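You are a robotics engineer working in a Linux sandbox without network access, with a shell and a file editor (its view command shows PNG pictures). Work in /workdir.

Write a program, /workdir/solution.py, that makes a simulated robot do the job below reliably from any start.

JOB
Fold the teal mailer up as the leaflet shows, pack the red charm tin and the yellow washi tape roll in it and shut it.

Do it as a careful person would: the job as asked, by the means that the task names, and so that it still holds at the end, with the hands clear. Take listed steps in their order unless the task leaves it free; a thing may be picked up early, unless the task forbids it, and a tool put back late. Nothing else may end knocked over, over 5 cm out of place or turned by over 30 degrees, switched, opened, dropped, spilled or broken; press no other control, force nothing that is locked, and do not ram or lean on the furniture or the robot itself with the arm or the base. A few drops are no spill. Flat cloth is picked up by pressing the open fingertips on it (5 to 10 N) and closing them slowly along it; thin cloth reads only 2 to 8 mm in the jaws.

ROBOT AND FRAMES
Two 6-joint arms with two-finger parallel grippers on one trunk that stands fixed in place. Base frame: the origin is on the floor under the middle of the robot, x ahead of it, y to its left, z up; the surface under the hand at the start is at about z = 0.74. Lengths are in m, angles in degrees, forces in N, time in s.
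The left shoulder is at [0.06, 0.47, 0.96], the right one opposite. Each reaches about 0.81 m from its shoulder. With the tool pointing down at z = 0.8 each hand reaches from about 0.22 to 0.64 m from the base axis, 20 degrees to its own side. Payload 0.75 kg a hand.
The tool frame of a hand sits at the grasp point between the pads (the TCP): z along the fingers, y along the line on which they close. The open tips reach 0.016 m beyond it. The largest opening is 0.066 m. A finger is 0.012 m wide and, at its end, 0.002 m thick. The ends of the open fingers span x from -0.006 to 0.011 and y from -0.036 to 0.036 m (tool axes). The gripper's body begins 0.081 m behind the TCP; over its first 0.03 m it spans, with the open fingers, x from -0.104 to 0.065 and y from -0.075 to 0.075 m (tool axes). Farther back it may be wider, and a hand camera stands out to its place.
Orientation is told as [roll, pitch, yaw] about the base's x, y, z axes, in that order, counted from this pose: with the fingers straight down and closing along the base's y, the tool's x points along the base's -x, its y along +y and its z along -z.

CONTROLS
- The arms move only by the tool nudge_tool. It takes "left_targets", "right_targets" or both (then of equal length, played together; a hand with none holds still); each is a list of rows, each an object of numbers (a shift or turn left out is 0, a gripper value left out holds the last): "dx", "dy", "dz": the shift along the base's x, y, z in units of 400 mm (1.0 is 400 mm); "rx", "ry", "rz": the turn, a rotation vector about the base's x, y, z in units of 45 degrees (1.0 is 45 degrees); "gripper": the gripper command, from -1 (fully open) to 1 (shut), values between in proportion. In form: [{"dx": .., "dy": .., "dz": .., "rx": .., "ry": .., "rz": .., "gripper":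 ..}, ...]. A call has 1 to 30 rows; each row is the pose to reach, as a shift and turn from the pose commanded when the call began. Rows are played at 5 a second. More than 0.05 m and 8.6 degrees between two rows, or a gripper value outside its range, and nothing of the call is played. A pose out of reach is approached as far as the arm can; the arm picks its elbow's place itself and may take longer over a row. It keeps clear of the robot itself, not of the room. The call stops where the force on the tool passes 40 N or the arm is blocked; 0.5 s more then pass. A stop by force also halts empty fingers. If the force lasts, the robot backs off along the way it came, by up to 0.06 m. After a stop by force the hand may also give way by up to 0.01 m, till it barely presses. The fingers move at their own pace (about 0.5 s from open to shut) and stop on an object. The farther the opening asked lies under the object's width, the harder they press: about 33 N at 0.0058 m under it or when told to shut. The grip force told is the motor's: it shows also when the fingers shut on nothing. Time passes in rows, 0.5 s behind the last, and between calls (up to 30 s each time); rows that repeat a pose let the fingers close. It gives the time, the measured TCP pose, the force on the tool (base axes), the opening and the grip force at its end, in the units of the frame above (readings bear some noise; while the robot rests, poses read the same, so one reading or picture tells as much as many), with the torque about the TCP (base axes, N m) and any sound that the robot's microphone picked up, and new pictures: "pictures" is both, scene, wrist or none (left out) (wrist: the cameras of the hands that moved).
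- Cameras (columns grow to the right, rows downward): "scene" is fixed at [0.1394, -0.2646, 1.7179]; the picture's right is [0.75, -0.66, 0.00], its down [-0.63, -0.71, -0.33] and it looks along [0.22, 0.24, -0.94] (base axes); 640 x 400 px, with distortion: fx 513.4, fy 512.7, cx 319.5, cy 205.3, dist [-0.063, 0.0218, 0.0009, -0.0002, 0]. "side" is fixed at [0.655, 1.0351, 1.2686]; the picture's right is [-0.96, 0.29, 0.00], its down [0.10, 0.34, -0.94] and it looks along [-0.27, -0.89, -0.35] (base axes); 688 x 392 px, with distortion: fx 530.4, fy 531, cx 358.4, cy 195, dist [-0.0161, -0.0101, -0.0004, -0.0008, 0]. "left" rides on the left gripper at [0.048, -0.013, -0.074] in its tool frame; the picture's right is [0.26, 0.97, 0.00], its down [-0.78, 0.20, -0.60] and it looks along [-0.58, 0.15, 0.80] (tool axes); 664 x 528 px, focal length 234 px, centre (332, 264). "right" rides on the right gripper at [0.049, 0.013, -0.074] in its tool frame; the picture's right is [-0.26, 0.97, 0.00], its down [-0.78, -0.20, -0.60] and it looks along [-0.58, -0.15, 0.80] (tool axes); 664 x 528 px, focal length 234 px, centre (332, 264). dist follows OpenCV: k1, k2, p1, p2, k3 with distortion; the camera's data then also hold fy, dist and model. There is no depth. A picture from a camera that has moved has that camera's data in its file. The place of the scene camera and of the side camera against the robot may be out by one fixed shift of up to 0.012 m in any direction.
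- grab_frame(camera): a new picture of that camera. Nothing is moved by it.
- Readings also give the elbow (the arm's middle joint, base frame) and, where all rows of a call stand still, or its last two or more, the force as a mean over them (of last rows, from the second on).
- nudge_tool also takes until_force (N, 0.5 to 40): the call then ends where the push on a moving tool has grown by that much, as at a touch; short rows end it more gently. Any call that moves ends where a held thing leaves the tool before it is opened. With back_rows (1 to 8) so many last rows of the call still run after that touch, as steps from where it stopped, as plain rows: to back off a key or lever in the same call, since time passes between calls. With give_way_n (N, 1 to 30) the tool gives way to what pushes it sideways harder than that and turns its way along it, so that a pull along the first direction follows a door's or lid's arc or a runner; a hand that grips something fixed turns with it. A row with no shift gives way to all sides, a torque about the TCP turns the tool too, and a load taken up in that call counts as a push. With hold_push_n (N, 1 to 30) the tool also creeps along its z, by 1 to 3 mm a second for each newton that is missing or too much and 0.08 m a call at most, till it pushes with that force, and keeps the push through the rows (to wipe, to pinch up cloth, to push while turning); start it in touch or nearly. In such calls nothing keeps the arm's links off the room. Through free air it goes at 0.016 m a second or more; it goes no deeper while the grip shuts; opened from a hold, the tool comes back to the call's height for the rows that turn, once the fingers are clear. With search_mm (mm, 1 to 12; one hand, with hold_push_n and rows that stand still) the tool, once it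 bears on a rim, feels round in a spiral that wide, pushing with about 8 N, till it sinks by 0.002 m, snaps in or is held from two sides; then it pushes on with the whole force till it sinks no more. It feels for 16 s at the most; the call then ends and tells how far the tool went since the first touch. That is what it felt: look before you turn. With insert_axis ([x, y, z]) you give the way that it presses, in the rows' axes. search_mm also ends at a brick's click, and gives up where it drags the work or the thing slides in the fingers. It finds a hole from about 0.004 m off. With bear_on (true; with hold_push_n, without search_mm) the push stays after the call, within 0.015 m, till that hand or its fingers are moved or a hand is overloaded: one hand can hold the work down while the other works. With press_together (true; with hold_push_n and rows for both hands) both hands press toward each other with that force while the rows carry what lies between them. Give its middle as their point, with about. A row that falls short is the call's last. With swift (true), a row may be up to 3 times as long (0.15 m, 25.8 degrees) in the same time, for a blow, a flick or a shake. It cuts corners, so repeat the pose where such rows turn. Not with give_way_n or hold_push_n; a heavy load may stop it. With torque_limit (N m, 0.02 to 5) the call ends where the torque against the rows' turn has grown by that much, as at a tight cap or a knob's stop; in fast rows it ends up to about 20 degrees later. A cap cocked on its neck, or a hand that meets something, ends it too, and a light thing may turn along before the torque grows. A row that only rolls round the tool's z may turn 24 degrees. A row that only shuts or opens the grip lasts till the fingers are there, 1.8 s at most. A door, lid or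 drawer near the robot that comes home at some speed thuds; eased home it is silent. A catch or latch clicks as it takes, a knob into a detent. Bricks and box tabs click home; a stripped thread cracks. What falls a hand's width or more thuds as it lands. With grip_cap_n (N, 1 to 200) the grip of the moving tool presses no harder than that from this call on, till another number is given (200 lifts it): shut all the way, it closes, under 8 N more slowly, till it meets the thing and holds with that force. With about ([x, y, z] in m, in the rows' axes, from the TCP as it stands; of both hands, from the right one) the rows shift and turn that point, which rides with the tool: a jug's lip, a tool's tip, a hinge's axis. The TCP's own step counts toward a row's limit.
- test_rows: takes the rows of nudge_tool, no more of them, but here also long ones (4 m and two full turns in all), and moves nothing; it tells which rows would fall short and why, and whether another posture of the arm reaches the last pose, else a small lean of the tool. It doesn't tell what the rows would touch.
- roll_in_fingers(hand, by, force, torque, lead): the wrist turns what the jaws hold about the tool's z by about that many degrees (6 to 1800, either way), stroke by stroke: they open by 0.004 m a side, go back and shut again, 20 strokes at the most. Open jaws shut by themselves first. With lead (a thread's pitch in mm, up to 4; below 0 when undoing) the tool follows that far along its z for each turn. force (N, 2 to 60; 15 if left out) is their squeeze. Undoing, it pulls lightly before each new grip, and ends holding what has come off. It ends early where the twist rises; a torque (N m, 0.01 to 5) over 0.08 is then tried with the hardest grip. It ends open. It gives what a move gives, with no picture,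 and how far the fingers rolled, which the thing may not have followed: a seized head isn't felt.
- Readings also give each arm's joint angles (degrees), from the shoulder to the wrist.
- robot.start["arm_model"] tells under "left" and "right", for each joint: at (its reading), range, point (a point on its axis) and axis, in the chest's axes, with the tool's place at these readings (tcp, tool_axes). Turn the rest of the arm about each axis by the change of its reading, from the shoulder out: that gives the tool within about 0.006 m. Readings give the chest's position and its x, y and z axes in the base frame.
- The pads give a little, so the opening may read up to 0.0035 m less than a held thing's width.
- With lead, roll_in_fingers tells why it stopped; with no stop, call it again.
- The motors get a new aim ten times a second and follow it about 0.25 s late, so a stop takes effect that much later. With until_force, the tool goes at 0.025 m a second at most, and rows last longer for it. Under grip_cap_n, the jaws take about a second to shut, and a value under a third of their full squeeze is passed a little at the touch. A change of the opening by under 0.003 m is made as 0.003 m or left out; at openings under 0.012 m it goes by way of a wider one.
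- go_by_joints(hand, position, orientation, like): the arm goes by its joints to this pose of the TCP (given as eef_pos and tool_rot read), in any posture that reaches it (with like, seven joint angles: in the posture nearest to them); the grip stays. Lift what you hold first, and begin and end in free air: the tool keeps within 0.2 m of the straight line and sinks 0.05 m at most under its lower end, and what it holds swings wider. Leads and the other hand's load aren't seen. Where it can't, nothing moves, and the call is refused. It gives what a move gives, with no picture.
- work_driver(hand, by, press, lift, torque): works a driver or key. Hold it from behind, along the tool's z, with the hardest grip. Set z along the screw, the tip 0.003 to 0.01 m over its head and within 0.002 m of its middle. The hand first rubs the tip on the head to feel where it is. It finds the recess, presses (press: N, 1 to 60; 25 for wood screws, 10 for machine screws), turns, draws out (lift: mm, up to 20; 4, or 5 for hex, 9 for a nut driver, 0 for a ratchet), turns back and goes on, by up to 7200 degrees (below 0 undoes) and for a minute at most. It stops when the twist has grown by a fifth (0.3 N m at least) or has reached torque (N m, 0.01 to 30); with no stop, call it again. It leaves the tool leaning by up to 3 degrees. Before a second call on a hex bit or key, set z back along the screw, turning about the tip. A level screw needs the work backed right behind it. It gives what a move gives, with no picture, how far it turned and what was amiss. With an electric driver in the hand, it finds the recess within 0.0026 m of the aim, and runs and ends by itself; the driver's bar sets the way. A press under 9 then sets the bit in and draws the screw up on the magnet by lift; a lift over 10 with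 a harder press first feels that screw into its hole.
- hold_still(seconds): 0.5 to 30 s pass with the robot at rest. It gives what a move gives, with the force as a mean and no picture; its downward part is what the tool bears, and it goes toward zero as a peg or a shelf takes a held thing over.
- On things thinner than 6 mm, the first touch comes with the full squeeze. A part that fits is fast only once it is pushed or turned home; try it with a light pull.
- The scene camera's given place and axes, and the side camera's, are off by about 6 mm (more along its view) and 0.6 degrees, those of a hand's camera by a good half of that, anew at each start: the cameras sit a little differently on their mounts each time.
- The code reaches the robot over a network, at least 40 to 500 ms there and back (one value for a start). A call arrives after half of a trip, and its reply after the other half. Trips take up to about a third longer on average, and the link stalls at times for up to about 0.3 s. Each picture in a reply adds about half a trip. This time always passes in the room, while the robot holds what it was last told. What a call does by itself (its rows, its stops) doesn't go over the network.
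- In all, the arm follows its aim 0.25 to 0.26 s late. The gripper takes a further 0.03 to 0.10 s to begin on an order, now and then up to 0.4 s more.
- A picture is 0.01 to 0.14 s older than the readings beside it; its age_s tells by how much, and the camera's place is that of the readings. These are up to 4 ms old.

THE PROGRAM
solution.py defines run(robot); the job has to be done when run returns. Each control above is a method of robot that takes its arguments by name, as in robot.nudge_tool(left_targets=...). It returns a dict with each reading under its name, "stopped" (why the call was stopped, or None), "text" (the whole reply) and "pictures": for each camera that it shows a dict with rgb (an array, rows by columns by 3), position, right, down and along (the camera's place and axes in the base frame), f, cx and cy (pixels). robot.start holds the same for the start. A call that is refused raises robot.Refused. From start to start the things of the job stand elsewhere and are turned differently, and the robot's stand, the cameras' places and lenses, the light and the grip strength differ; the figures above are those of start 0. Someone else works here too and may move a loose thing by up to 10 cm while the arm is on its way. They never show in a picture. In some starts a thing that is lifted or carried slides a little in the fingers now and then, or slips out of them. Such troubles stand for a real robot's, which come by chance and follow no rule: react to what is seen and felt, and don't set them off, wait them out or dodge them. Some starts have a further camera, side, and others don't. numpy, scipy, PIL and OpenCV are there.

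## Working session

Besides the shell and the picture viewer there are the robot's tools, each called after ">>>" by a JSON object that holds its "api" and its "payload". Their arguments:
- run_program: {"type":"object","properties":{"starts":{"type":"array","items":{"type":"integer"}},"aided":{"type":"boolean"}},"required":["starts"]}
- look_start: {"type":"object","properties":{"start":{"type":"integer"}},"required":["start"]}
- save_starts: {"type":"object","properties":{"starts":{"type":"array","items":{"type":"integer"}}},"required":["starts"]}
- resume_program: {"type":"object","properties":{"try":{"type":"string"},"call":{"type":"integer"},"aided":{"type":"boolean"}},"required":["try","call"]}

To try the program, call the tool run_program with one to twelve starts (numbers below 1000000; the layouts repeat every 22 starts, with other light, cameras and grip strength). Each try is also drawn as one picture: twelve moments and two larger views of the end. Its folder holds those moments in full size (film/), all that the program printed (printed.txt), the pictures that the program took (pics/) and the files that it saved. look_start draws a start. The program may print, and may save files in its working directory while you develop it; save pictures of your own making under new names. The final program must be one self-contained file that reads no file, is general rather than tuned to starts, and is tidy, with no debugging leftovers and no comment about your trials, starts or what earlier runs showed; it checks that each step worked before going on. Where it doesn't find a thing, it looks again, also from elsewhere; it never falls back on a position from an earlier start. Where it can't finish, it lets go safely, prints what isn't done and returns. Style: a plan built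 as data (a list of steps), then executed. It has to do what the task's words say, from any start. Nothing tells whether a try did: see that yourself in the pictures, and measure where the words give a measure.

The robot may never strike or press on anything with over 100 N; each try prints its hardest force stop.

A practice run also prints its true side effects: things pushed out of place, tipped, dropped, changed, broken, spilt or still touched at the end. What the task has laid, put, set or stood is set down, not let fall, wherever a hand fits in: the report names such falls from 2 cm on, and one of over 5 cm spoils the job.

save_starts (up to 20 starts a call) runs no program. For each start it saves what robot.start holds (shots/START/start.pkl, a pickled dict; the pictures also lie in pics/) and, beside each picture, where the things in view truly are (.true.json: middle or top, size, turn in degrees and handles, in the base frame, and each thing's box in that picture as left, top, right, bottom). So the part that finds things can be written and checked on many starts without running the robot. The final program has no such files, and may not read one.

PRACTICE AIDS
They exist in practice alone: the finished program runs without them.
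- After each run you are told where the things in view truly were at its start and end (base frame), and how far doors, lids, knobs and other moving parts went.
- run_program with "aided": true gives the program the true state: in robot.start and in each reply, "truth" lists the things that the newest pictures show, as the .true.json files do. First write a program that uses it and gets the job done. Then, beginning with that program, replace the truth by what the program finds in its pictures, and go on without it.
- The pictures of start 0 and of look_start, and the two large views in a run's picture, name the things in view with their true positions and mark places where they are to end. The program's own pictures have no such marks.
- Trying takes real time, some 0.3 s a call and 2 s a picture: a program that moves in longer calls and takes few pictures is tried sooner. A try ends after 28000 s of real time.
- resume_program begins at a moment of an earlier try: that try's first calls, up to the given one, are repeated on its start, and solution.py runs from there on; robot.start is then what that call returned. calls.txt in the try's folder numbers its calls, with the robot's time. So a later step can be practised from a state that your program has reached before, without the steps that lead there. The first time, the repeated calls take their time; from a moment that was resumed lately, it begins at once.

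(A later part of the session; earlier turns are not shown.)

```bash
cd /workdir; cat src/1_model.py
```

```text
"""Folds a die-cut mailer, packs a tin and a tape roll in it and shuts it.

Lengths are in mm, angles in degrees, forces in N, moments in N m. The mailer's frame lies on the
table under the middle of its floor: u towards the lid, v to the left, z up.
"""
import re
from collections import namedtuple
from contextlib import suppress
from copy import deepcopy
from dataclasses import dataclass, field, replace
from functools import cached_property, partial
from typing import Callable

import cv2
import numpy as np
from scipy.linalg import block_diag
from scipy.ndimage import gaussian_filter1d
from scipy.spatial import ConvexHull
from scipy.spatial.transform import Rotation

# ---------------------------------------------------------------- geometry

X, Y, Z = np.eye(3)
DOWN = np.diag([-1.0, 1.0, -1.0])
TABLE = 740.0


class Failed(Exception):
    """A step did not go as planned."""


def vec(*values):
    return np.array(values, float)


def cos(angle):
    return np.cos(np.radians(angle))


def sin(angle):
    return np.sin(np.radians(angle))


def wrap(angle):
    return (angle + 180) % 360 - 180


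def rot(axis, angle=1.0):
    return cv2.Rodrigues(np.asarray(axis, float) * np.radians(angle))[0]


def turn_between(start, end):
    return Rotation.from_matrix(end @ start.T).as_rotvec(degrees=True)


def tool(towards, tilt, spin=0):
    """Axes of a hand that is spun about the vertical and then leans towards an azimuth."""
    return rot(rot(Z, towards) @ Y, tilt) @ rot(Z, spin) @ DOWN


def leaning(towards, tilt, spin=0):
    """Like tool, with the spin counted from where the jaws close in the plane of the lean."""
    return tool(towards, tilt, towards - 90 + spin)


# ---------------------------------------------------------------- the arms

SIGN = {"left": 1, "right": -1}
UPPER_ARM, FOREARM, WRIST, ELBOW_RISE = 305.9, 300.3, 199.7, 11.31
FINGERTIP = vec(2, 0, 16)
WIDE = 66.0
STIFFNESS = vec(78, 180, 300, 50, 80, 15)


def shoulder(side):
    return vec(60, 470 * SIGN[side], 960)


def chain(side, q):
    """The joints' axes, a point on each, and the tool's place and axes."""
    s, root = -SIGN[side], shoulder(side)
    waist = rot(Z, s * q[0])
    elbow = root + waist @ rot(Y, q[1] + ELBOW_RISE) @ Z * UPPER_ARM
    forearm = waist @ rot(Y, q[1] + q[2])
    wrist = elbow + forearm[:, 2] * FOREARM
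    rolled = forearm @ rot(Z, s * q[3])
    bent = rolled @ rot(Y, q[4])
    axes = np.array([s * Z, waist[:, 1], waist[:, 1], s * forearm[:, 2], rolled[:, 1], s * bent[:, 2]])
    points = np.array([root, root, elbow, wrist, wrist, wrist])
    return axes, points, wrist + WRIST * bent[:, 2], bent @ rot(Z, s * q[5])


def forward(side, q):
    return chain(side, q)[2:]


def postures(side, p, R):
    """The two sets of joint angles, wrist plain and flipped, that reach a pose."""
    s, w = -SIGN[side], p - WRIST * R[:, 2] - shoulder(side)
    d = min(np.linalg.norm(w), UPPER_ARM + FOREARM - 1e-3)
    heading, slope = np.degrees([np.arctan2(w[1], w[0]), np.arctan2(np.hypot(w[0], w[1]), w[2])])
    upper = slope - np.degrees(np.arccos((UPPER_ARM**2 + d**2 - FOREARM**2) / (2 * UPPER_ARM * d)))
    lower = slope + np.degrees(np.arccos((FOREARM**2 + d**2 - UPPER_ARM**2) / (2 * FOREARM * d)))
    hand = (rot(Z, heading) @ rot(Y, lower)).T @ R
    roll, bend, twist = Rotation.from_matrix(hand).as_euler("ZYZ", degrees=True)
    q = vec(s * heading, upper - ELBOW_RISE, lower - upper + ELBOW_RISE, s * roll, bend, s * twist)
    return q, wrap(q * [1, 1, 1, 1, -1, 1] + [0, 0, 0, 180, 0, 180])


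def inverse(side, p, R, near):
    return min((near + wrap(q - near) for q in postures(side, p, R)), key=lambda q: np.abs(q - near).sum())


def slack(side, q):
    """How far each joint sags under the arm's weight, and its dead band."""
    axes, points, _, R = chain(side, q)

    def lever(arm):
        return (np.cross(arm / 1000, -Z) * axes).sum(1)

    sag = (lever(points[2] - points) * [0, 2.09, 0, 0, 0, 0] + lever(points[3] - points) * [0, 1.48, 1.59, 0, 0, 0]
           + lever(R[:, 2] * 100) * [0, 2.1, 1.26, 5.07, 2.44, 0])
    return sag, vec(0.14, 0.28 + 0.45 * sag[1], 0.37, 0.19, 0.22, 0.15)


def bending(side, q, load):
    """How far the soft joints give under a load: force, moment and its point in the tool's frame."""
    axes, points, p, R = chain(side, q)
    torques = np.cross(axes, (p + R @ load[6:] - points) / 1000) @ load[:3] + axes @ load[3:6]
    return np.degrees(torques / STIFFNESS)


def cuboid(xs, ys, zs):
    return np.array([(x, y, z) for x in xs for y in ys for z in zs], float)


TRUNK = cuboid((0, 183), (-600, 600), (780, 833))


def bodies(side, q, width):
    """Corners of convex bodies that enclose the two fingers, the gripper and the arm."""
    _, points, p, R = chain(side, q)
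    a = width / 2
    fingers = [np.vstack([cuboid((-3, 7), (s * a, s * (a + 2)), (16,)),
                          cuboid((-28, 23), (s * (a + 4), s * (a + 31)), (-45, -60))]) for s in (1, -1)]
    gripper = [cuboid((-34, 24), (-75, 75), (-100, -60)), cuboid((-30, 30), (-30, 30), (-215, -81)),
               cuboid((-108, -30), (-25, 25), (-148, -98)), cuboid((25, 68), (-28, 28), (-95, -62))]
    joint = 50 * np.vstack([np.eye(3), -np.eye(3)])
    return [part @ R.T + p for part in fingers + gripper] + [np.vstack([joint + points[k], joint + points[k + 1]]) for k in (1, 2)]


# ---------------------------------------------------------------- the mailer

@dataclass
class Panel:
    parent: str
    pivot: tuple
    axis: np.ndarray
    corners: list
    creased: tuple


def die_cut():
    """The flat blank. A panel's `creased` numbers the sides that are creases, not cuts."""
    def mirrored(half):
        return half + [(u, -v) for u, v in half[::-1]]

    panels = {
        "floor": Panel(None, None, None, mirrored([(-56.5, 88.2), (56.5, 88.2)]), (0, 1, 2, 3)),
        "front": Panel("floor", (-56.5, 0), Y, mirrored([(-56.5, 85), (-115, 85)]), (0, 2, 3)),
        "back": Panel("floor", (56.5, 0), -Y, mirrored([(56.5, 85), (115.5, 85)]), (0, 1, 2, 3)),
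        "lid": Panel("back", (115.5, 0), -Y, mirrored([(115.5, 77), (225.3, 77)]), (0, 1, 2, 3)),
        "tuck": Panel("lid", (225.3, 0), -Y, mirrored([(225.3, 73), (261, 72.5), (271, 66.8), (276, 59), (277.8, 52)]), (9,)),
    }
    ear = [(59.1, 85), (59.1, 134), (63, 137.3), (96.7, 137.3), (110.2, 113.6), (112.7, 85)]
    wing = [(117, 77), (118, 87), (125, 99.5), (141, 114.8), (167, 128.6), (199, 128), (217.6, 77)]
    for side, s in SIGN.items():
        for name, parent, corners, creased in (
                ("front ear", "front", [(-u, v) for u, v in ear], (5,)),
                ("back ear", "back", ear, (5,)),
                ("outer", "floor", [(-57.2, 88.2), (57.2, 88.2), (57.2, 147.3), (-57.2, 147.3)], (0, 2)),
                ("top", f"{side} outer", [(-53.2, 147.3), (53.2, 147.3), (53.2, 154.1), (-53.2, 154.1)], (0, 2)),
                ("inner", f"{side} top", [(-53, 154.1), (53, 154.1), (50.7, 211.5), (-50.7, 211.5)], (0,)),
                ("wing", "lid", wing, (6,))):
            panels[f"{side} {name}"] = Panel(parent, (0, s * corners[0][1]), s * X, [(u, s * v) for u, v in corners], creased)
    return panels


PANELS = die_cut()
NAMES = list(PANELS)
CREASES = NAMES[1:]
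CARD = 3.0


def fold(angles):
    """Each panel's turn and shift from its place in the flat blank."""
    frames = {"floor": (np.eye(3), np.zeros(3))}
    for name in CREASES:
        panel = PANELS[name]
        (R, t), turn, pivot = frames[panel.parent], rot(panel.axis, angles[name]), vec(*panel.pivot, CARD / 2)
        frames[name] = R @ turn, R @ (pivot - turn @ pivot) + t
    return frames


def carried_by(name):
    return [name] + [n for child in CREASES if PANELS[child].parent == name for n in carried_by(child)]


def outline_points(spacing=3.5):
    """Points along the panels' sides and the floor's slots: place, outward direction, panel, on a crease."""
    rows = []
    for k, (name, panel) in enumerate(PANELS.items()):
        corners = np.array(panel.corners)
        for i, (a, b) in enumerate(zip(corners, np.roll(corners, -1, 0))):
            length = np.linalg.norm(b - a)
            out = vec(b[1] - a[1], a[0] - b[0]) / length
            out *= np.sign(out @ (a - corners.mean(0)))
            count = max(int(length / spacing), 1)
            for p in a + (b - a) * (np.arange(count)[:, None] + 0.5) / count:
                in_thumb_notch = name == "front" and i == 1 and abs(p[1]) < 13
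                if not in_thumb_notch:
                    rows.append(([*p, CARD / 2], [*out, 0], k, i in panel.creased))
    slot = [((u, v), (0, out)) for u in np.arange(21, 40, spacing) for v, out in ((80.9, 1), (85, -1))]
    slot += [((18.1, 83), (1, 0)), ((40.7, 83), (-1, 0))]
    for flip in ((1, 1), (1, -1), (-1, 1), (-1, -1)):
        rows += [([*np.multiply(p, flip), CARD / 2], [*np.multiply(out, flip), 0], 0, False) for p, out in slot]
    return [np.array(column) for column in zip(*rows)]


EDGE_POINT, EDGE_OUT, EDGE_PANEL, EDGE_CREASED = outline_points()
EDGE_MOVED = {name: np.isin(EDGE_PANEL, [NAMES.index(n) for n in carried_by(name)]) for name in CREASES}
SLABS = [np.unique(ConvexHull([(u, v, z) for u, v in panel.corners for z in (0.2, CARD - 0.2)]).equations.round(5), axis=0)
         for panel in PANELS.values()]


def first_hit(frames, eye, points, own=-1):
    """For each ray from the eye to a point, the share of the way at which it enters a panel."""
    first = np.full(len(points), np.inf)
    for k, (faces, (R, t)) in enumerate(zip(SLABS, frames.values())):
        normals = faces[:, :3] @ R.T
        rate = normals @ (points - eye).T + 1e-9
        share = -(normals @ (eye - t) + faces[:, 3])[:, None] / rate
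        enters, leaves = np.where(rate < 0, share, 0).max(0), np.where(rate > 0, share, np.inf).min(0)
        first = np.where((enters < leaves) & (own != k), np.minimum(first, enters), first)
    return first


# ---------------------------------------------------------------- the things to pack

@dataclass(frozen=True)
class Thing:
    """Its top face is a rounded rectangle with a coloured rim; `colour` weighs red, green and blue."""
    name: str
    half: tuple
    rounding: float
    rim: float
    height: float
    colour: tuple


TIN = Thing("red charm tin", (35, 23), 1, 4, 18, (1, -1, 0))
TAPE = Thing("yellow washi tape roll", (0, 0), 24.5, 8.5, 16, (0, 1, -1))
```

```bash
cd /workdir; cat src/2_sight.py
```

```text
# ---------------------------------------------------------------- pictures

def joints_read(reply, side):
    R = Rotation.from_euler("xyz", reply[f"{side}_tool_rot"], degrees=True).as_matrix() @ DOWN
    return inverse(side, np.array(reply[f"{side}_eef_pos"]) * 1000, R, np.delete(reply[f"{side}_joint angles"], 2))


class View:
    """A picture, its camera, and the readings that were taken with it."""

    def __init__(self, name, reply):
        self.name, self.lens = name, reply["pictures"][name]
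        self.joints = {side: joints_read(reply, side) for side in SIGN}
        self.widths = {side: reply[f"{side}_width"] * 1000 for side in SIGN}
        self.eye = np.array(self.lens["position"]) * 1000
        self.axes = Rotation.from_matrix(np.array([self.lens[k] for k in ("right", "down", "along")]).T).as_matrix()
        self.rgb = cv2.GaussianBlur(self.lens["rgb"].astype(np.float32), (0, 0), 0.7)
        red, green = self.rgb[..., 0], self.rgb[..., 1]
        self.teal = np.minimum((green - red) / (green + red + 16), 0.45)
        self.tone = np.log(green + 8)
        self.free = np.ones_like(green)
        self.tint = np.median(self.rgb[(self.teal < 0.05) & (green > 70)], axis=0)

    def project(self, points, camera):
        eye, axes = camera
        lens, d = self.lens, (points - eye) @ axes
        x, y = (d[..., k] / np.maximum(d[..., 2], 1e-3) for k in (0, 1))
        if "dist" in lens:
            k1, k2, p1, p2, k3 = lens["dist"]
            r2 = np.minimum(x * x + y * y, 1.5)
            scale = 1 + r2 * (k1 + r2 * (k2 + r2 * k3))
            x, y = x * scale + 2 * p1 * x * y + p2 * (r2 + 2 * x * x), y * scale + p1 * (r2 + 2 * y * y) + 2 * p2 * x * y
        return np.stack([lens["f"] * x + lens["cx"], lens.get("fy", lens["f"]) * y + lens["cy"]], -1)

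    def hull(self, corners, camera):
        """The outline in the picture of a convex body, which may reach behind the camera."""
        share = np.linspace(0, 1, 12)[:, None, None, None]
        points = (corners[:, None] * share + corners * (1 - share)).reshape(-1, 3)
        pixels = self.project(points[(points - camera[0]) @ camera[1][:, 2] > 6], camera)
        return cv2.convexHull(np.clip(pixels if len(pixels) else [[-99, -99]], -4000, 4000).astype(np.int32))

    def cover(self, corners, camera):
        hull = self.hull(corners, camera)
        cv2.fillConvexPoly(self.free, hull, 0)
        cv2.polylines(self.free, [hull], True, 0, 20 if self.name in SIGN else 5)

    @cached_property
    def tealness(self):
        """At half size: 1 where the picture is teal, -1 where it is not, 0 where the robot is in the way."""
        return cv2.resize(np.clip((self.teal - 0.14) * 12, -1, 1) * self.free, None, fx=0.5, fy=0.5, interpolation=cv2.INTER_AREA)

    def silhouette(self, camera, frames):
        mask = np.zeros_like(self.tealness)
        for panel, (R, t) in zip(PANELS.values(), frames.values()):
            corners = np.insert(panel.corners, 2, CARD / 2, axis=1) @ R.T + t
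            cv2.fillConvexPoly(mask, self.hull(corners, camera) // 2, 1)
        return mask

    def outline(self, camera, frames, among=True):
        """The outline points in sight: their numbers, places, pixels, outward normals, and whether
        they only show as one shade of teal against another."""
        eye, axes = camera
        R, t = (np.array(part)[EDGE_PANEL] for part in zip(*frames.values()))
        points, out = np.einsum("nij,nj->ni", R, EDGE_POINT) + t, np.einsum("nij,nj->ni", R, EDGE_OUT)
        distance = np.linalg.norm(eye - points, axis=1)
        back = (eye - points) / distance[:, None]
        facing = (R[:, :, 2] * back).sum(1)
        points += R[:, :, 2] * np.sign(facing)[:, None] * CARD / 2
        pixels = self.project(points, camera)
        inside = ((pixels > 2) & (pixels < np.array(self.free.shape[::-1]) - 3)).all(1)
        k = np.flatnonzero(among & inside & (np.abs(facing) > 0.1) & ((points - eye) @ axes[:, 2] > 15))
        k = k[self.free[pixels[k, 1].astype(int), pixels[k, 0].astype(int)] > 0]
        k = k[first_hit(frames, eye, points[k] - out[k], EDGE_PANEL[k]) > 0.995]
        beyond = points[k] + out[k] * (3.5 / np.maximum(np.abs(facing[k]), 0.3))[:, None]
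        backed = np.isfinite(first_hit(frames, eye, beyond))
        cut_shows = (out[k] * back[k]).sum(1) * CARD * self.lens["f"] / distance[k] > 1
        usable = ~(EDGE_CREASED[k] & backed)
        k, faint = k[usable], (backed & ~cut_shows)[usable]
        along = self.project(points[k] + np.cross(R[k, :, 2], out[k]), camera) - pixels[k]
        normals = along[:, ::-1] * [1, -1] / np.linalg.norm(along, axis=1)[:, None]
        normals *= np.sign(((self.project(points[k] + out[k], camera) - pixels[k]) * normals).sum(1))[:, None]
        return k, points[k], pixels[k], normals, faint

    def edges(self, pixels, normals, faint, windows):
        """Offset and strength (0 to 1) of the likeliest edge across each outline point."""
        if len(pixels) == 0:
            return np.zeros(0), np.zeros(0)
        blur = np.clip(np.median(windows) / 4, 0.6, 4)
        half = int(4 * windows.max() + 6 * blur)
        offsets = np.arange(-half, half + 1) / 2
        grid = (pixels[:, None] + normals[:, None] * offsets[:, None]).astype(np.float32)

        def profile(image):
            return cv2.remap(image, grid, None, cv2.INTER_LINEAR, borderMode=cv2.BORDER_REPLICATE)

        def rise(image):
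            return gaussian_filter1d(profile(image), 2 * blur, axis=1, order=1, mode="nearest") * 5 * np.hypot(blur, 1)

        response = -rise(self.teal) / 0.3
        response = np.where(faint[:, None], np.maximum(0.7 * response, np.minimum(2 * np.abs(rise(self.tone)), 0.7)), response)
        peak = (response >= np.roll(response, 1, 1)) & (response >= np.roll(response, -1, 1)) & (profile(self.free) > 0.99)
        strength = np.clip((response - 0.15) / 0.6, 0, 1) * peak
        best = (strength * np.exp(-0.5 * (offsets / (1.3 * windows[:, None])) ** 2)).argmax(1)
        return offsets[best], strength[np.arange(len(best)), best]


# ---------------------------------------------------------------- what is known of the world

ERRORS = {"left": slice(0, 12), "right": slice(12, 24), "scene": slice(24, 30)}
PLACE = slice(30, 33)
KNOWN = 33
AREA = 30
Sighting = namedtuple("Sighting", "likeness place yaw")


class World:
    """Estimates, from edges in the pictures, the mailer's place and crease angles together with the
    errors of the arms' joint readings and of the cameras' mounts."""

    def __init__(self):
        arm = [1.2] * 3 + [2.5] * 3 + [3] * 3 + [0.4] * 3
        self.state = np.zeros(KNOWN)
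        self.state[PLACE] = 330, 0, 0
        self.cov = np.diag(np.square(arm + arm + [9] * 3 + [0.6] * 3 + [14, 14, 3]))
        self.angles = dict.fromkeys(CREASES, 0.0)
        self.doubt = dict.fromkeys(CREASES, 0.3)

    @property
    def place(self):
        return self.state[PLACE]

    @property
    def calibrated(self):
        return all(np.sqrt(np.diag(self.cov)[ERRORS[side]][3:5]).max() < 0.35 for side in SIGN)

    def frame(self, state=None):
        x, y, yaw = (self.state if state is None else state)[PLACE]
        return vec(x, y, TABLE), rot(Z, yaw)

    def joint_errors(self, side):
        return self.state[ERRORS[side]][:6]

    def camera(self, view, state=None):
        """The camera's true place and axes in the base frame."""
        errors = (self.state if state is None else state)[ERRORS[view.name]]
        if view.name not in SIGN:
            return view.eye + errors[:3], rot(errors[3:]) @ view.axes
        q = view.joints[view.name]
        (p_read, R_read), (p, R) = forward(view.name, q), forward(view.name, q + errors[:6])
        return p + R @ (R_read.T @ (view.eye - p_read) + errors[6:9]), R @ rot(errors[9:]) @ R_read.T @ view.axes

    def camera_at_mailer(self, view, state=None):
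        (origin, R), (eye, axes) = self.frame(state), self.camera(view, state)
        return R.T @ (eye - origin), R.T @ axes

    def mask_robot(self, view):
        view.cover(TRUNK, self.camera(view))
        for side in SIGN:
            parts = bodies(side, view.joints[side] + self.joint_errors(side), view.widths[side])
            for corners in parts[:2] if side == view.name else parts:
                view.cover(corners, self.camera(view))

    def loosen(self, shift, turn):
        """Allows for the mailer having moved."""
        self.cov[PLACE, PLACE] += np.diag(np.square([shift, shift, turn]))

    def suppose(self, place):
        self.state[PLACE] = place
        self.loosen(10, 4)

    def expect(self, angles, doubt=10):
        self.angles.update(angles)
        self.doubt.update(dict.fromkeys(angles, doubt))

    def camera_slopes(self, view):
        """How the camera shifts and turns against the mailer with each unknown."""
        eye, axes = self.camera_at_mailer(view)
        slopes = np.zeros((6, KNOWN))
        for k in np.r_[ERRORS[view.name], PLACE]:
            moved_eye, moved_axes = self.camera_at_mailer(view, self.state + 0.01 * np.eye(KNOWN)[k])
            slopes[:, k] = np.r_[moved_eye - eye, turn_between(axes, moved_axes)] / 0.01
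        return slopes

    def fitted(self, views, guess=0, rounds=9):
        """A new World in which the outline is drawn onto the pictures' edges, in narrowing windows."""
        jitter = [[0.6] * 3 + [0.15] * 3 if view.name in SIGN else [0.2] * 3 + [0.02] * 3 for view in views]
        start = np.r_[self.state, [self.angles[name] for name in CREASES], np.zeros(6 * len(views))]
        spread = block_diag(self.cov, np.diag(np.square(np.r_[[self.doubt[name] for name in CREASES], np.ravel(jitter)])))
        prior, x, creases = np.linalg.inv(spread), start.copy(), slice(KNOWN, KNOWN + len(CREASES))
        slopes = [self.camera_slopes(view) for view in views]
        x[:KNOWN] += guess
        for _ in range(rounds):
            frames, rows = fold(dict(zip(CREASES, x[creases]))), []
            for i, view in enumerate(views):
                own = slice(creases.stop + 6 * i, creases.stop + 6 * i + 6)
                eye, axes = self.camera_at_mailer(view, x)
                camera = eye + x[own][:3], rot(x[own][3:]) @ axes
                k, points, pixels, normals, faint = view.outline(camera, frames)
                pull = (((view.project(points + 0.1 * np.eye(3)[:, None], camera) - pixels) * normals).sum(2) / 0.1).T
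                J = np.zeros((len(k), len(x)))
                J[:, own] = -np.c_[pull, np.radians(np.cross(points - camera[0], pull))]
                J[:, :KNOWN] = J[:, own] @ slopes[i]
                for column, name in enumerate(CREASES, KNOWN):
                    (R, t), panel = frames[name], PANELS[name]
                    swing = np.cross(R @ panel.axis, points - R @ [*panel.pivot, CARD / 2] - t)
                    J[:, column] = np.radians((swing * pull).sum(1)) * EDGE_MOVED[name][k]
                windows = np.clip(1.3 * np.sqrt((J @ spread * J).sum(1)), 1.3, 24)
                rows.append((J, windows, *view.edges(pixels, normals, faint, windows)))
            J, windows, offsets, strength = (np.concatenate(column) for column in zip(*rows))
            step = np.zeros(len(x))
            for _ in range(4):
                weights = strength / (1 + ((offsets - J @ step) / (0.6 * windows)) ** 2) ** 2 / (8 * np.maximum(0.4 * windows, 1) ** 2)
                cov = np.linalg.inv(J.T * weights @ J + prior)
                step = cov @ (J.T @ (weights * offsets) - prior @ (x - start))
            x += step
            spread = 0.45 * spread + 0.55 * cov
        world = World()
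        world.state, world.cov = x[:KNOWN], cov[:KNOWN, :KNOWN]
        world.angles, world.doubt = dict(zip(CREASES, x[creases])), dict(zip(CREASES, np.sqrt(np.diag(cov)[creases])))
        return world

    def support(self, views, angles=None, among=True, within=1.5):
        """How many of the outline points in sight lie on an edge, and how many are in sight."""
        frames, found, seen = fold(angles or self.angles), 0, 0
        for view in views:
            camera = self.camera_at_mailer(view)
            k, points, pixels, normals, faint = view.outline(camera, frames, among)
            windows = np.clip(within * view.lens["f"] / np.linalg.norm(points - camera[0], axis=1), 1.2, 10)
            offsets, strength = view.edges(pixels, normals, faint, windows)
            found += (np.minimum(2 * strength, 1) * (np.abs(offsets) <= windows)).sum()
            seen += len(k)
        return found, seen

    def agreement(self, views, among=True):
        found, seen = self.support(views, among=among)
        return found / max(seen, 1)

    def merit(self, views, angles=None, **options):
        """Counts for the outline lying on edges, and for the silhouette covering teal and nothing else."""
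        (found, seen), frames, area = self.support(views, angles, **options), fold(angles or self.angles), 0
        for view in views:
            camera = self.camera_at_mailer(view)
            area += (view.silhouette(camera, frames) * view.tealness).sum() * (2 * np.linalg.norm(camera[0]) / view.lens["f"]) ** 2
        return found - 0.45 * seen + area / AREA

    def scan(self, views, name):
        """The angle of one crease, out of its whole range, that the pictures bear out best."""
        return max(np.arange(0, 125, 4.0), key=lambda angle: self.merit(
            views, angles={**self.angles, name: angle}, among=EDGE_MOVED[name], within=2.5))

    def search(self, view, turns):
        """Moves the mailer to where its silhouette covers the most teal of the scene picture."""
        camera, frames = self.camera(view), fold(self.angles)
        shapes = [np.c_[PANELS[name].corners, np.full(len(PANELS[name].corners), CARD)] @ R.T + t for name, (R, t) in frames.items()]
        for turns in (turns, np.arange(-6, 7, 2)):
            origin, matches = self.frame()[0], []
            middle = view.project(origin, camera)
            for yaw in self.place[2] + turns:
                stamp = np.zeros((241, 241), np.float32)
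                for shape in shapes:
                    pixels = (view.project(shape @ rot(Z, yaw).T + origin, camera) - middle) / 2 + 120
                    cv2.fillConvexPoly(stamp, np.round(pixels).astype(np.int32), 1)
                _, best, _, at = cv2.minMaxLoc(cv2.filter2D(view.tealness, -1, stamp, borderType=cv2.BORDER_CONSTANT))
                matches.append((best, yaw, at))
            _, yaw, at = max(matches)
            ray = camera[1] @ [(2 * at[0] - view.lens["cx"]) / view.lens["f"], (2 * at[1] - view.lens["cy"]) / view.lens["f"], 1]
            self.state[PLACE] = *(camera[0] + ray * (TABLE - camera[0][2]) / ray[2])[:2], wrap(yaw)

    def rescanned(self, views, creases):
        world = deepcopy(self)
        for name in creases:
            world.expect({name: world.scan(views, name)}, 4)
        return world

    def revised(self, views, creases=()):
        """The best fit to new pictures. It allows for the named creases standing quite otherwise than
        expected and, while the fit is poor, for the mailer or a camera being far from its place."""
        def best(worlds):
            return max(worlds, key=lambda world: world.merit(views))

        def poor(world):
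            return any(found < 0.5 * seen - 10 for found, seen in (world.support([view]) for view in views))

        start, world = self, self.fitted(views)
        if poor(world) and views[0].name == "scene":
            moved = deepcopy(self)
            moved.search(views[0], np.arange(-48, 49, 8))
            moved.loosen(10, 3)
            moved = moved.fitted(views[:1])
            world, start = max((world, self), (moved.fitted(views), moved), key=lambda pair: pair[0].merit(views))
        for guess in np.random.default_rng(0).multivariate_normal(np.zeros(KNOWN), start.cov, 12):
            if poor(world):
                world = best([world, start.fitted(views, guess)])
        if creases:
            scanned = world.rescanned(views, creases)
            start = deepcopy(start)
            start.expect({name: scanned.angles[name] for name in creases}, 5)
            world = best([world, start.fitted(views, world.state - start.state)])
        return world

    def match(self, view, thing, middle, span, scale, yaws):
        """Where the thing's top face best matches the picture, seen from above: likeness, place, yaw."""
        xs, ys = (np.arange(c - s, c + s, scale) for c, s in zip(middle, span))
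        plane = np.stack(np.broadcast_arrays(xs[:, None], ys, TABLE + thing.height), -1)
        grid = view.project(plane, self.camera(view)).astype(np.float32)
        free = cv2.remap(view.free, grid, None, cv2.INTER_LINEAR)
        colour = np.maximum(cv2.remap(view.rgb, grid, None, cv2.INTER_LINEAR) / view.tint @ thing.colour, 0) * free
        reach = int((np.hypot(*thing.half) + thing.rounding + 3) / scale)
        offsets, matches = np.moveaxis(np.mgrid[-reach:reach + 1, -reach:reach + 1], 0, -1) * scale, []
        for yaw in yaws:
            beyond = np.abs(offsets @ rot(Z, yaw)[:2, :2]) - thing.half
            depth = thing.rounding - np.linalg.norm(np.maximum(beyond, 0), axis=-1) - np.minimum(beyond.max(-1), 0)
            stamp = cv2.GaussianBlur(((depth > 0) & (depth < thing.rim)).astype(np.float32), (0, 0), 1.5 / scale)
            stamp -= stamp.mean()
            mean, square = (cv2.blur(image, stamp.shape) for image in (colour, colour**2))
            likeness = cv2.filter2D(colour, -1, stamp / stamp.std() / stamp.size) / np.sqrt(square - mean**2 + 4e-4)
            _, best, _, (j, i) = cv2.minMaxLoc(likeness)
            matches.append((best, (xs[i], ys[j]), yaw))
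        return max(matches)

    def spot(self, view, thing):
        yaws = np.arange(-90, 90, 9) if any(thing.half) else [0]
        _, place, yaw = self.match(view, thing, (380, 0), (280, 620), 2, yaws)
        return Sighting(*self.match(view, thing, place, (60, 60), 0.5, yaw + np.arange(-6, 7, 1.5)))
```

```bash
cd /workdir; cat src/3_motion.py; cat src/5_plan.py
```

```text
# ---------------------------------------------------------------- moving the hands

@dataclass
class Way:
    """A waypoint in the mailer's frame, written for the left hand and mirrored for the right.

    It leads the point between the fingertips, or the point `finger` mm from there along the jaws.
    `gap` is the opening; `force` and `moment` are what the hand is meant to exert there.
    """
    at: np.ndarray
    axes: np.ndarray
    gap: float = None
    finger: float = 0
    force: np.ndarray = (0, 0, 0)
    moment: np.ndarray = (0, 0, 0)

    def moved(self, shift=0, **changes):
        return replace(self, at=np.add(self.at, shift), **changes)

    def backed(self, distance, **changes):
        return self.moved(-distance * self.axes[:, 2], **changes)


Target = namedtuple("Target", "p R load gap")


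class Hand:
    """One arm. Its commands make up for sag, joint friction, the expected load and the reading errors."""

    def __init__(self, rig, side):
        self.rig, self.side, self.mirror = rig, side, np.diag([1.0, SIGN[side], 1.0])
        self.rise, self.bearing, self.carrying = 0, 0, False
        self.take_stock()

    @property
    def other(self):
        return self.rig.hands["right" if self.side == "left" else "left"]

    @property
    def joints(self):
        return joints_read(self.rig.reply, self.side)

    @property
    def errors(self):
        return self.rig.world.joint_errors(self.side)

    @property
    def width(self):
        return self.rig.reply[f"{self.side}_width"] * 1000

    def take_stock(self):
        self.aim, self.drift, self.load = self.joints, np.zeros(6), np.r_[np.zeros(6), FINGERTIP]
        self.command = forward(self.side, self.aim - slack(self.side, self.aim)[0])

    def frame(self):
        origin, R = self.rig.world.frame()
        return origin + Z * self.rise, R @ self.mirror

    def local(self, p, R, finger=0):
        """A pose of the tool in the base frame as a waypoint."""
        (origin, A), R = self.frame(), R @ self.mirror
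        return Way(A.T @ (p + R @ (FINGERTIP + finger * Y) - origin), A.T @ R, finger=finger)

    def fixed(self, at, axes, **settings):
        """The waypoint for a fingertip's place on the table, given in the base's (mirrored) axes."""
        R = self.mirror @ axes @ self.mirror
        return self.local(self.mirror @ at + Z * TABLE - R @ FINGERTIP, R).moved(**settings)

    def now(self, finger=0):
        return self.local(*forward(self.side, self.joints + self.errors), finger)

    def aimed(self, finger=0):
        return self.local(*forward(self.side, self.aim + self.errors), finger)

    def lag(self):
        return self.now().at - self.aimed().at

    def target(self, way):
        origin, A = self.frame()
        R, lever = A @ way.axes @ self.mirror, self.mirror @ (FINGERTIP + way.finger * Y)
        load = np.r_[A @ way.force, SIGN[self.side] * A @ way.moment, lever]
        return Target(origin + A @ way.at - R @ lever, R, load, way.gap)

    def staying(self):
        return Target(*forward(self.side, self.aim + self.errors), self.load, None)

    def rows(self, targets):
        (p_start, R_start), rows = self.command, []
        for p, R, load, gap in targets:
            q = inverse(self.side, p, R, self.aim + self.errors) - self.errors
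            bend, (sag, band) = bending(self.side, q, load), slack(self.side, q)
            stride = q - self.aim + 0.2 * (bend - bending(self.side, self.aim, self.load))
            self.aim, self.load, self.drift = q, load, np.clip(self.drift + stride / 0.12, -1, 1)
            self.command = forward(self.side, q - sag + band * self.drift + bend)
            values = np.r_[(self.command[0] - p_start) / 400, turn_between(R_start, self.command[1]) / 45]
            rows.append(dict(zip(("dx", "dy", "dz", "rx", "ry", "rz"), values.tolist())))
            if gap is not None:
                rows[-1]["gripper"] = float(1 - 2 * np.clip(gap / WIDE, 0, 1))
        return rows

    def swing(self, q):
        sag, band = slack(self.side, q)
        drift = np.clip((q - self.joints) / 0.5, -1, 1)
        p, R = forward(self.side, q - sag + band * drift)
        orientation = Rotation.from_matrix(R @ DOWN).as_euler("xyz", degrees=True)
        self.rig.call("go_by_joints", hand=self.side, position=(p / 1000).tolist(), orientation=orientation.tolist(),
                      like=np.insert(q, 2, 0).tolist())
        self.aim, self.drift, self.load, self.command = q, drift, np.r_[np.zeros(6), FINGERTIP], (p, R)
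        if np.abs(self.joints - q).max() > 4:
            self.take_stock()
            raise Failed(f"the {self.side} arm did not take up its posture")

    def jump(self, way, flipped=False):
        """Goes through free air by the joints. The wrist is flipped high up and off to the side."""
        self.rise = 0
        p, R = self.target(way)[:2]
        q = postures(self.side, p, R)[flipped] - self.errors
        if q[4] * self.aim[4] < 0:
            high = postures(self.side, self.mirror @ vec(320, 380, 925), DOWN)[0]
            for wrist in (self.aim, q):
                self.swing(np.r_[high[:3], wrist[3], np.clip(wrist[4], -25, 25), wrist[5]])
        if np.abs(q - self.aim).max() > 0.5:
            self.swing(q)

    def go(self, *ways, **pace):
        self.rig.move({self: ways}, **pace)

    def shift(self, *shifts, **pace):
        self.go(*(self.aimed().moved(shift) for shift in shifts), **pace)

    def grip(self, gap, squeeze=200):
        self.go(self.aimed().moved(gap=gap), rest=2, grip_cap_n=squeeze)

    def hold(self, way, force=11):
        """Presses on the mailer and, from then on, leans against what the other hand exerts."""
        self.rig.touch({self: way})
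        self.bearing = force

    def bracing(self, against, share):
        return self.staying()._replace(load=np.r_[-share * against.load[:2], -self.bearing, 0, 0, 0, FINGERTIP])

    def release(self):
        self.bearing, way = 0, self.aimed()
        self.go(way.moved(force=-3 * Z), way.moved(12 * Z), step=8, rest=0)


class Rig:
    """The robot together with what it knows."""

    def __init__(self, robot):
        self.robot, self.reply, self.world = robot, robot.start, World()
        self.hands = {side: Hand(self, side) for side in SIGN}
        self.heard, self.views, self.locked = "", [], {}

    def call(self, control, **arguments):
        reply = getattr(self.robot, control)(**arguments)
        self.reply = {**self.reply, "stopped": None, **reply}
        self.heard += " ".join(re.findall(r"heard.*", reply["text"]))
        return self.reply

    def wait(self, seconds):
        self.call("hold_still", seconds=seconds)

    def move(self, routes, step=25, turn=6, rest=1, share=0.8, **options):
        """Leads hands through their waypoints, at most `step` mm and `turn` degrees to a row."""
        targets = {hand: [hand.target(way) for way in ways] for hand, ways in routes.items()}
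        first = next(iter(routes))
        if first.other.bearing and first.other not in routes:
            targets[first.other] = [first.other.bracing(target, share) for target in targets[first]]
        paths, starts = {hand: [] for hand in targets}, [hand.staying() for hand in targets]
        for ends in zip(*targets.values()):
            count = int(np.ceil(max(max(np.linalg.norm(b.p - a.p) / step, np.linalg.norm(turn_between(a.R, b.R)) / turn,
                                        np.linalg.norm((b.load - a.load)[:3] * [1, 1, 0.5]) / 3, 0.5) for a, b in zip(starts, ends))))
            for path, a, b in zip(paths.values(), starts, ends):
                lever, swing = b.load[6:], turn_between(a.R, b.R)
                for t in np.arange(1, count + 1) / count:
                    R, point = rot(swing, t) @ a.R, (1 - t) * (a.p + a.R @ lever) + t * (b.p + b.R @ lever)
                    path.append(Target(point - R @ lever, R, np.r_[((1 - t) * a.load + t * b.load)[:6], lever], b.gap))
            starts = ends
        self.play({hand: path + path[-1:] * rest for hand, path in paths.items()}, options)

    def play(self, paths, options):
        while any(paths.values()):
            rows = {f"{hand.side}_targets": hand.rows(path[:30]) for hand, path in paths.items()}
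            reply, played = self.call("nudge_tool", **rows, **options), 30
            trouble = re.search(r".*out of reach.*", reply["text"])
            if reply["stopped"] or trouble:
                for hand in self.hands.values():
                    hand.take_stock()
                let_go = re.search(r"row (\d+).*left the tool", reply["stopped"] or "")
                if not let_go:
                    raise Failed(reply["stopped"] or trouble[0])
                played = max(int(let_go[1]) - 1, 1)
            paths = {hand: path[played:] for hand, path in paths.items()}

    def touch(self, ways):
        """Sets fingertips down on their waypoints and learns at what height they bear."""
        self.move({hand: [way.moved(10 * Z)] for hand, way in ways.items()}, step=15, rest=0)
        self.move({hand: [way.moved(-Z, force=-5 * Z)] for hand, way in ways.items()}, step=4)
        for hand, way in ways.items():
            miss = hand.now(way.finger).at - way.at
            if np.abs(miss).max() > 12:
                raise Failed(f"the {hand.side} hand did not come down where it should")
            p, R = hand.target(way.moved(miss))[:2]
            hand.aim, hand.rise = inverse(hand.side, p, R, hand.aim) - hand.errors, hand.rise + miss[2]

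    def shoot(self, *cameras):
        self.views = [View(name, self.call("grab_frame", camera=name)) for name in cameras]
        for view in self.views:
            self.world.mask_robot(view)
        return self.views

    def look(self, *cameras, creases=(), slip=4):
        """Brings the mailer's place and creases up to date; `creases` are those that were worked on."""
        self.world.loosen(slip, slip / 2.5)
        self.world.doubt = {name: min(np.hypot(doubt, 10 if name in creases else slip / 2), 12) for name, doubt in self.world.doubt.items()}
        self.world.expect(self.locked, 0.5)
        world = self.world.revised(self.shoot(*cameras), [name for name in creases if name not in self.locked])
        found, seen = world.support(self.views)
        if found < 0.42 * seen:
            raise Failed("the mailer is not seen where it should be")
        self.world = world


# ---------------------------------------------------------------- the plan

FLAT_STATION, WALL_STATION, BOX_STATION = vec(297, 5, 0), vec(412, 0, 0), vec(355, 0, 0)
SHUT = {"lid": 90, "tuck": 90, "left wing": 92, "right wing": 92}
TRIES = 4


@dataclass
class Step:
    """`act` is tried until `done` holds, with the mailer at `station`; `folds` are the crease angles it should leave."""
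    name: str
    act: Callable
    done: Callable
    station: np.ndarray = None
    folds: dict = field(default_factory=dict)


def by(side, action):
    return lambda rig: action(rig.hands[side])


def at_least(angle, *creases):
    return lambda rig: all(rig.world.angles[name] >= angle for name in creases)


def blank_found(rig):
    return bool(rig.views) and rig.world.agreement(rig.views) > 0.55


def is_shut(rig):
    return lid_angle(rig.world) > 85 and at_least(50, "left wing", "right wing")(rig)


PLAN = [
    Step("find the mailer", find_blank, blank_found),
    Step("calibrate the hands", calibrate, lambda rig: blank_found(rig) and rig.world.calibrated),
    *(Step(f"move the {thing.name} out of the way", partial(clear_away, thing), partial(is_clear, thing)) for thing in (TIN, TAPE)),
    Step("tip the back wall up", by("right", tip_back_wall), at_least(30, "back"), FLAT_STATION, {"back": 44, "right back ear": 15}),
    Step("raise the back wall", by("right", raise_back_wall), at_least(78, "back"), None, {"back": 84, "right back ear": 5}),
    Step("raise the front wall", by("right", raise_front_wall), at_least(78, "front"), WALL_STATION,
         {"front": 85, "left front ear": -10, "right front ear": -10}),
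    *(Step(f"fold the {side} ears in", by(side, fold_ears), at_least(EAR_FOLDED, f"{side} front ear", f"{side} back ear"), WALL_STATION,
           {f"{side} front ear": 84, f"{side} back ear": 84, "front": 80, "back": 80}) for side in ("right", "left")),
    Step("straighten the walls", by("left", straighten_walls), at_least(WALL_UPRIGHT, "front", "back"), WALL_STATION, {"front": 87, "back": 86}),
    *(Step(f"roll the {side} side wall in", by(side, fold_side), partial(is_latched, side), WALL_STATION,
           {f"{side} outer": 90, f"{side} top": 90, f"{side} inner": 90}) for side in SIGN),
    *(Step(f"pack the {thing.name}", partial(pack, thing), partial(is_packed, thing), BOX_STATION) for thing in (TIN, TAPE)),
    Step("crease the tuck flap", by("left", crease_tuck), at_least(45, "tuck"), BOX_STATION, {"tuck": 60}),
    *(Step(f"fold the {side} wing in", by(side, fold_wing), at_least(80, f"{side} wing"), BOX_STATION) for side in SIGN),
    Step("tuck the lid in", by("right", shut_lid), lambda rig: lid_angle(rig.world) > 72, None, SHUT),
    Step("press the lid home", by("left", press_lid), is_shut, None, SHUT),
]


def carry_out(rig, step):
    for attempt in range(TRIES + 1):
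        try:
            if attempt:
                survey(rig, list(step.folds))
            if step.done(rig):
                return True
            if attempt == TRIES:
                break
            if step.station is not None:
                bring(rig, step.station)
            step.act(rig)
            rig.world.expect(step.folds)
        except (Failed, rig.robot.Refused) as trouble:
            print(f"{step.name}: {trouble}")
            withdraw(rig)
    return False


def run(robot):
    rig = Rig(robot)
    for number, step in enumerate(PLAN):
        if not carry_out(rig, step):
            withdraw(rig)
            print("Not done:", "; ".join(step.name for step in PLAN[number:]))
            return
    print("The mailer is folded, packed and shut.")
```

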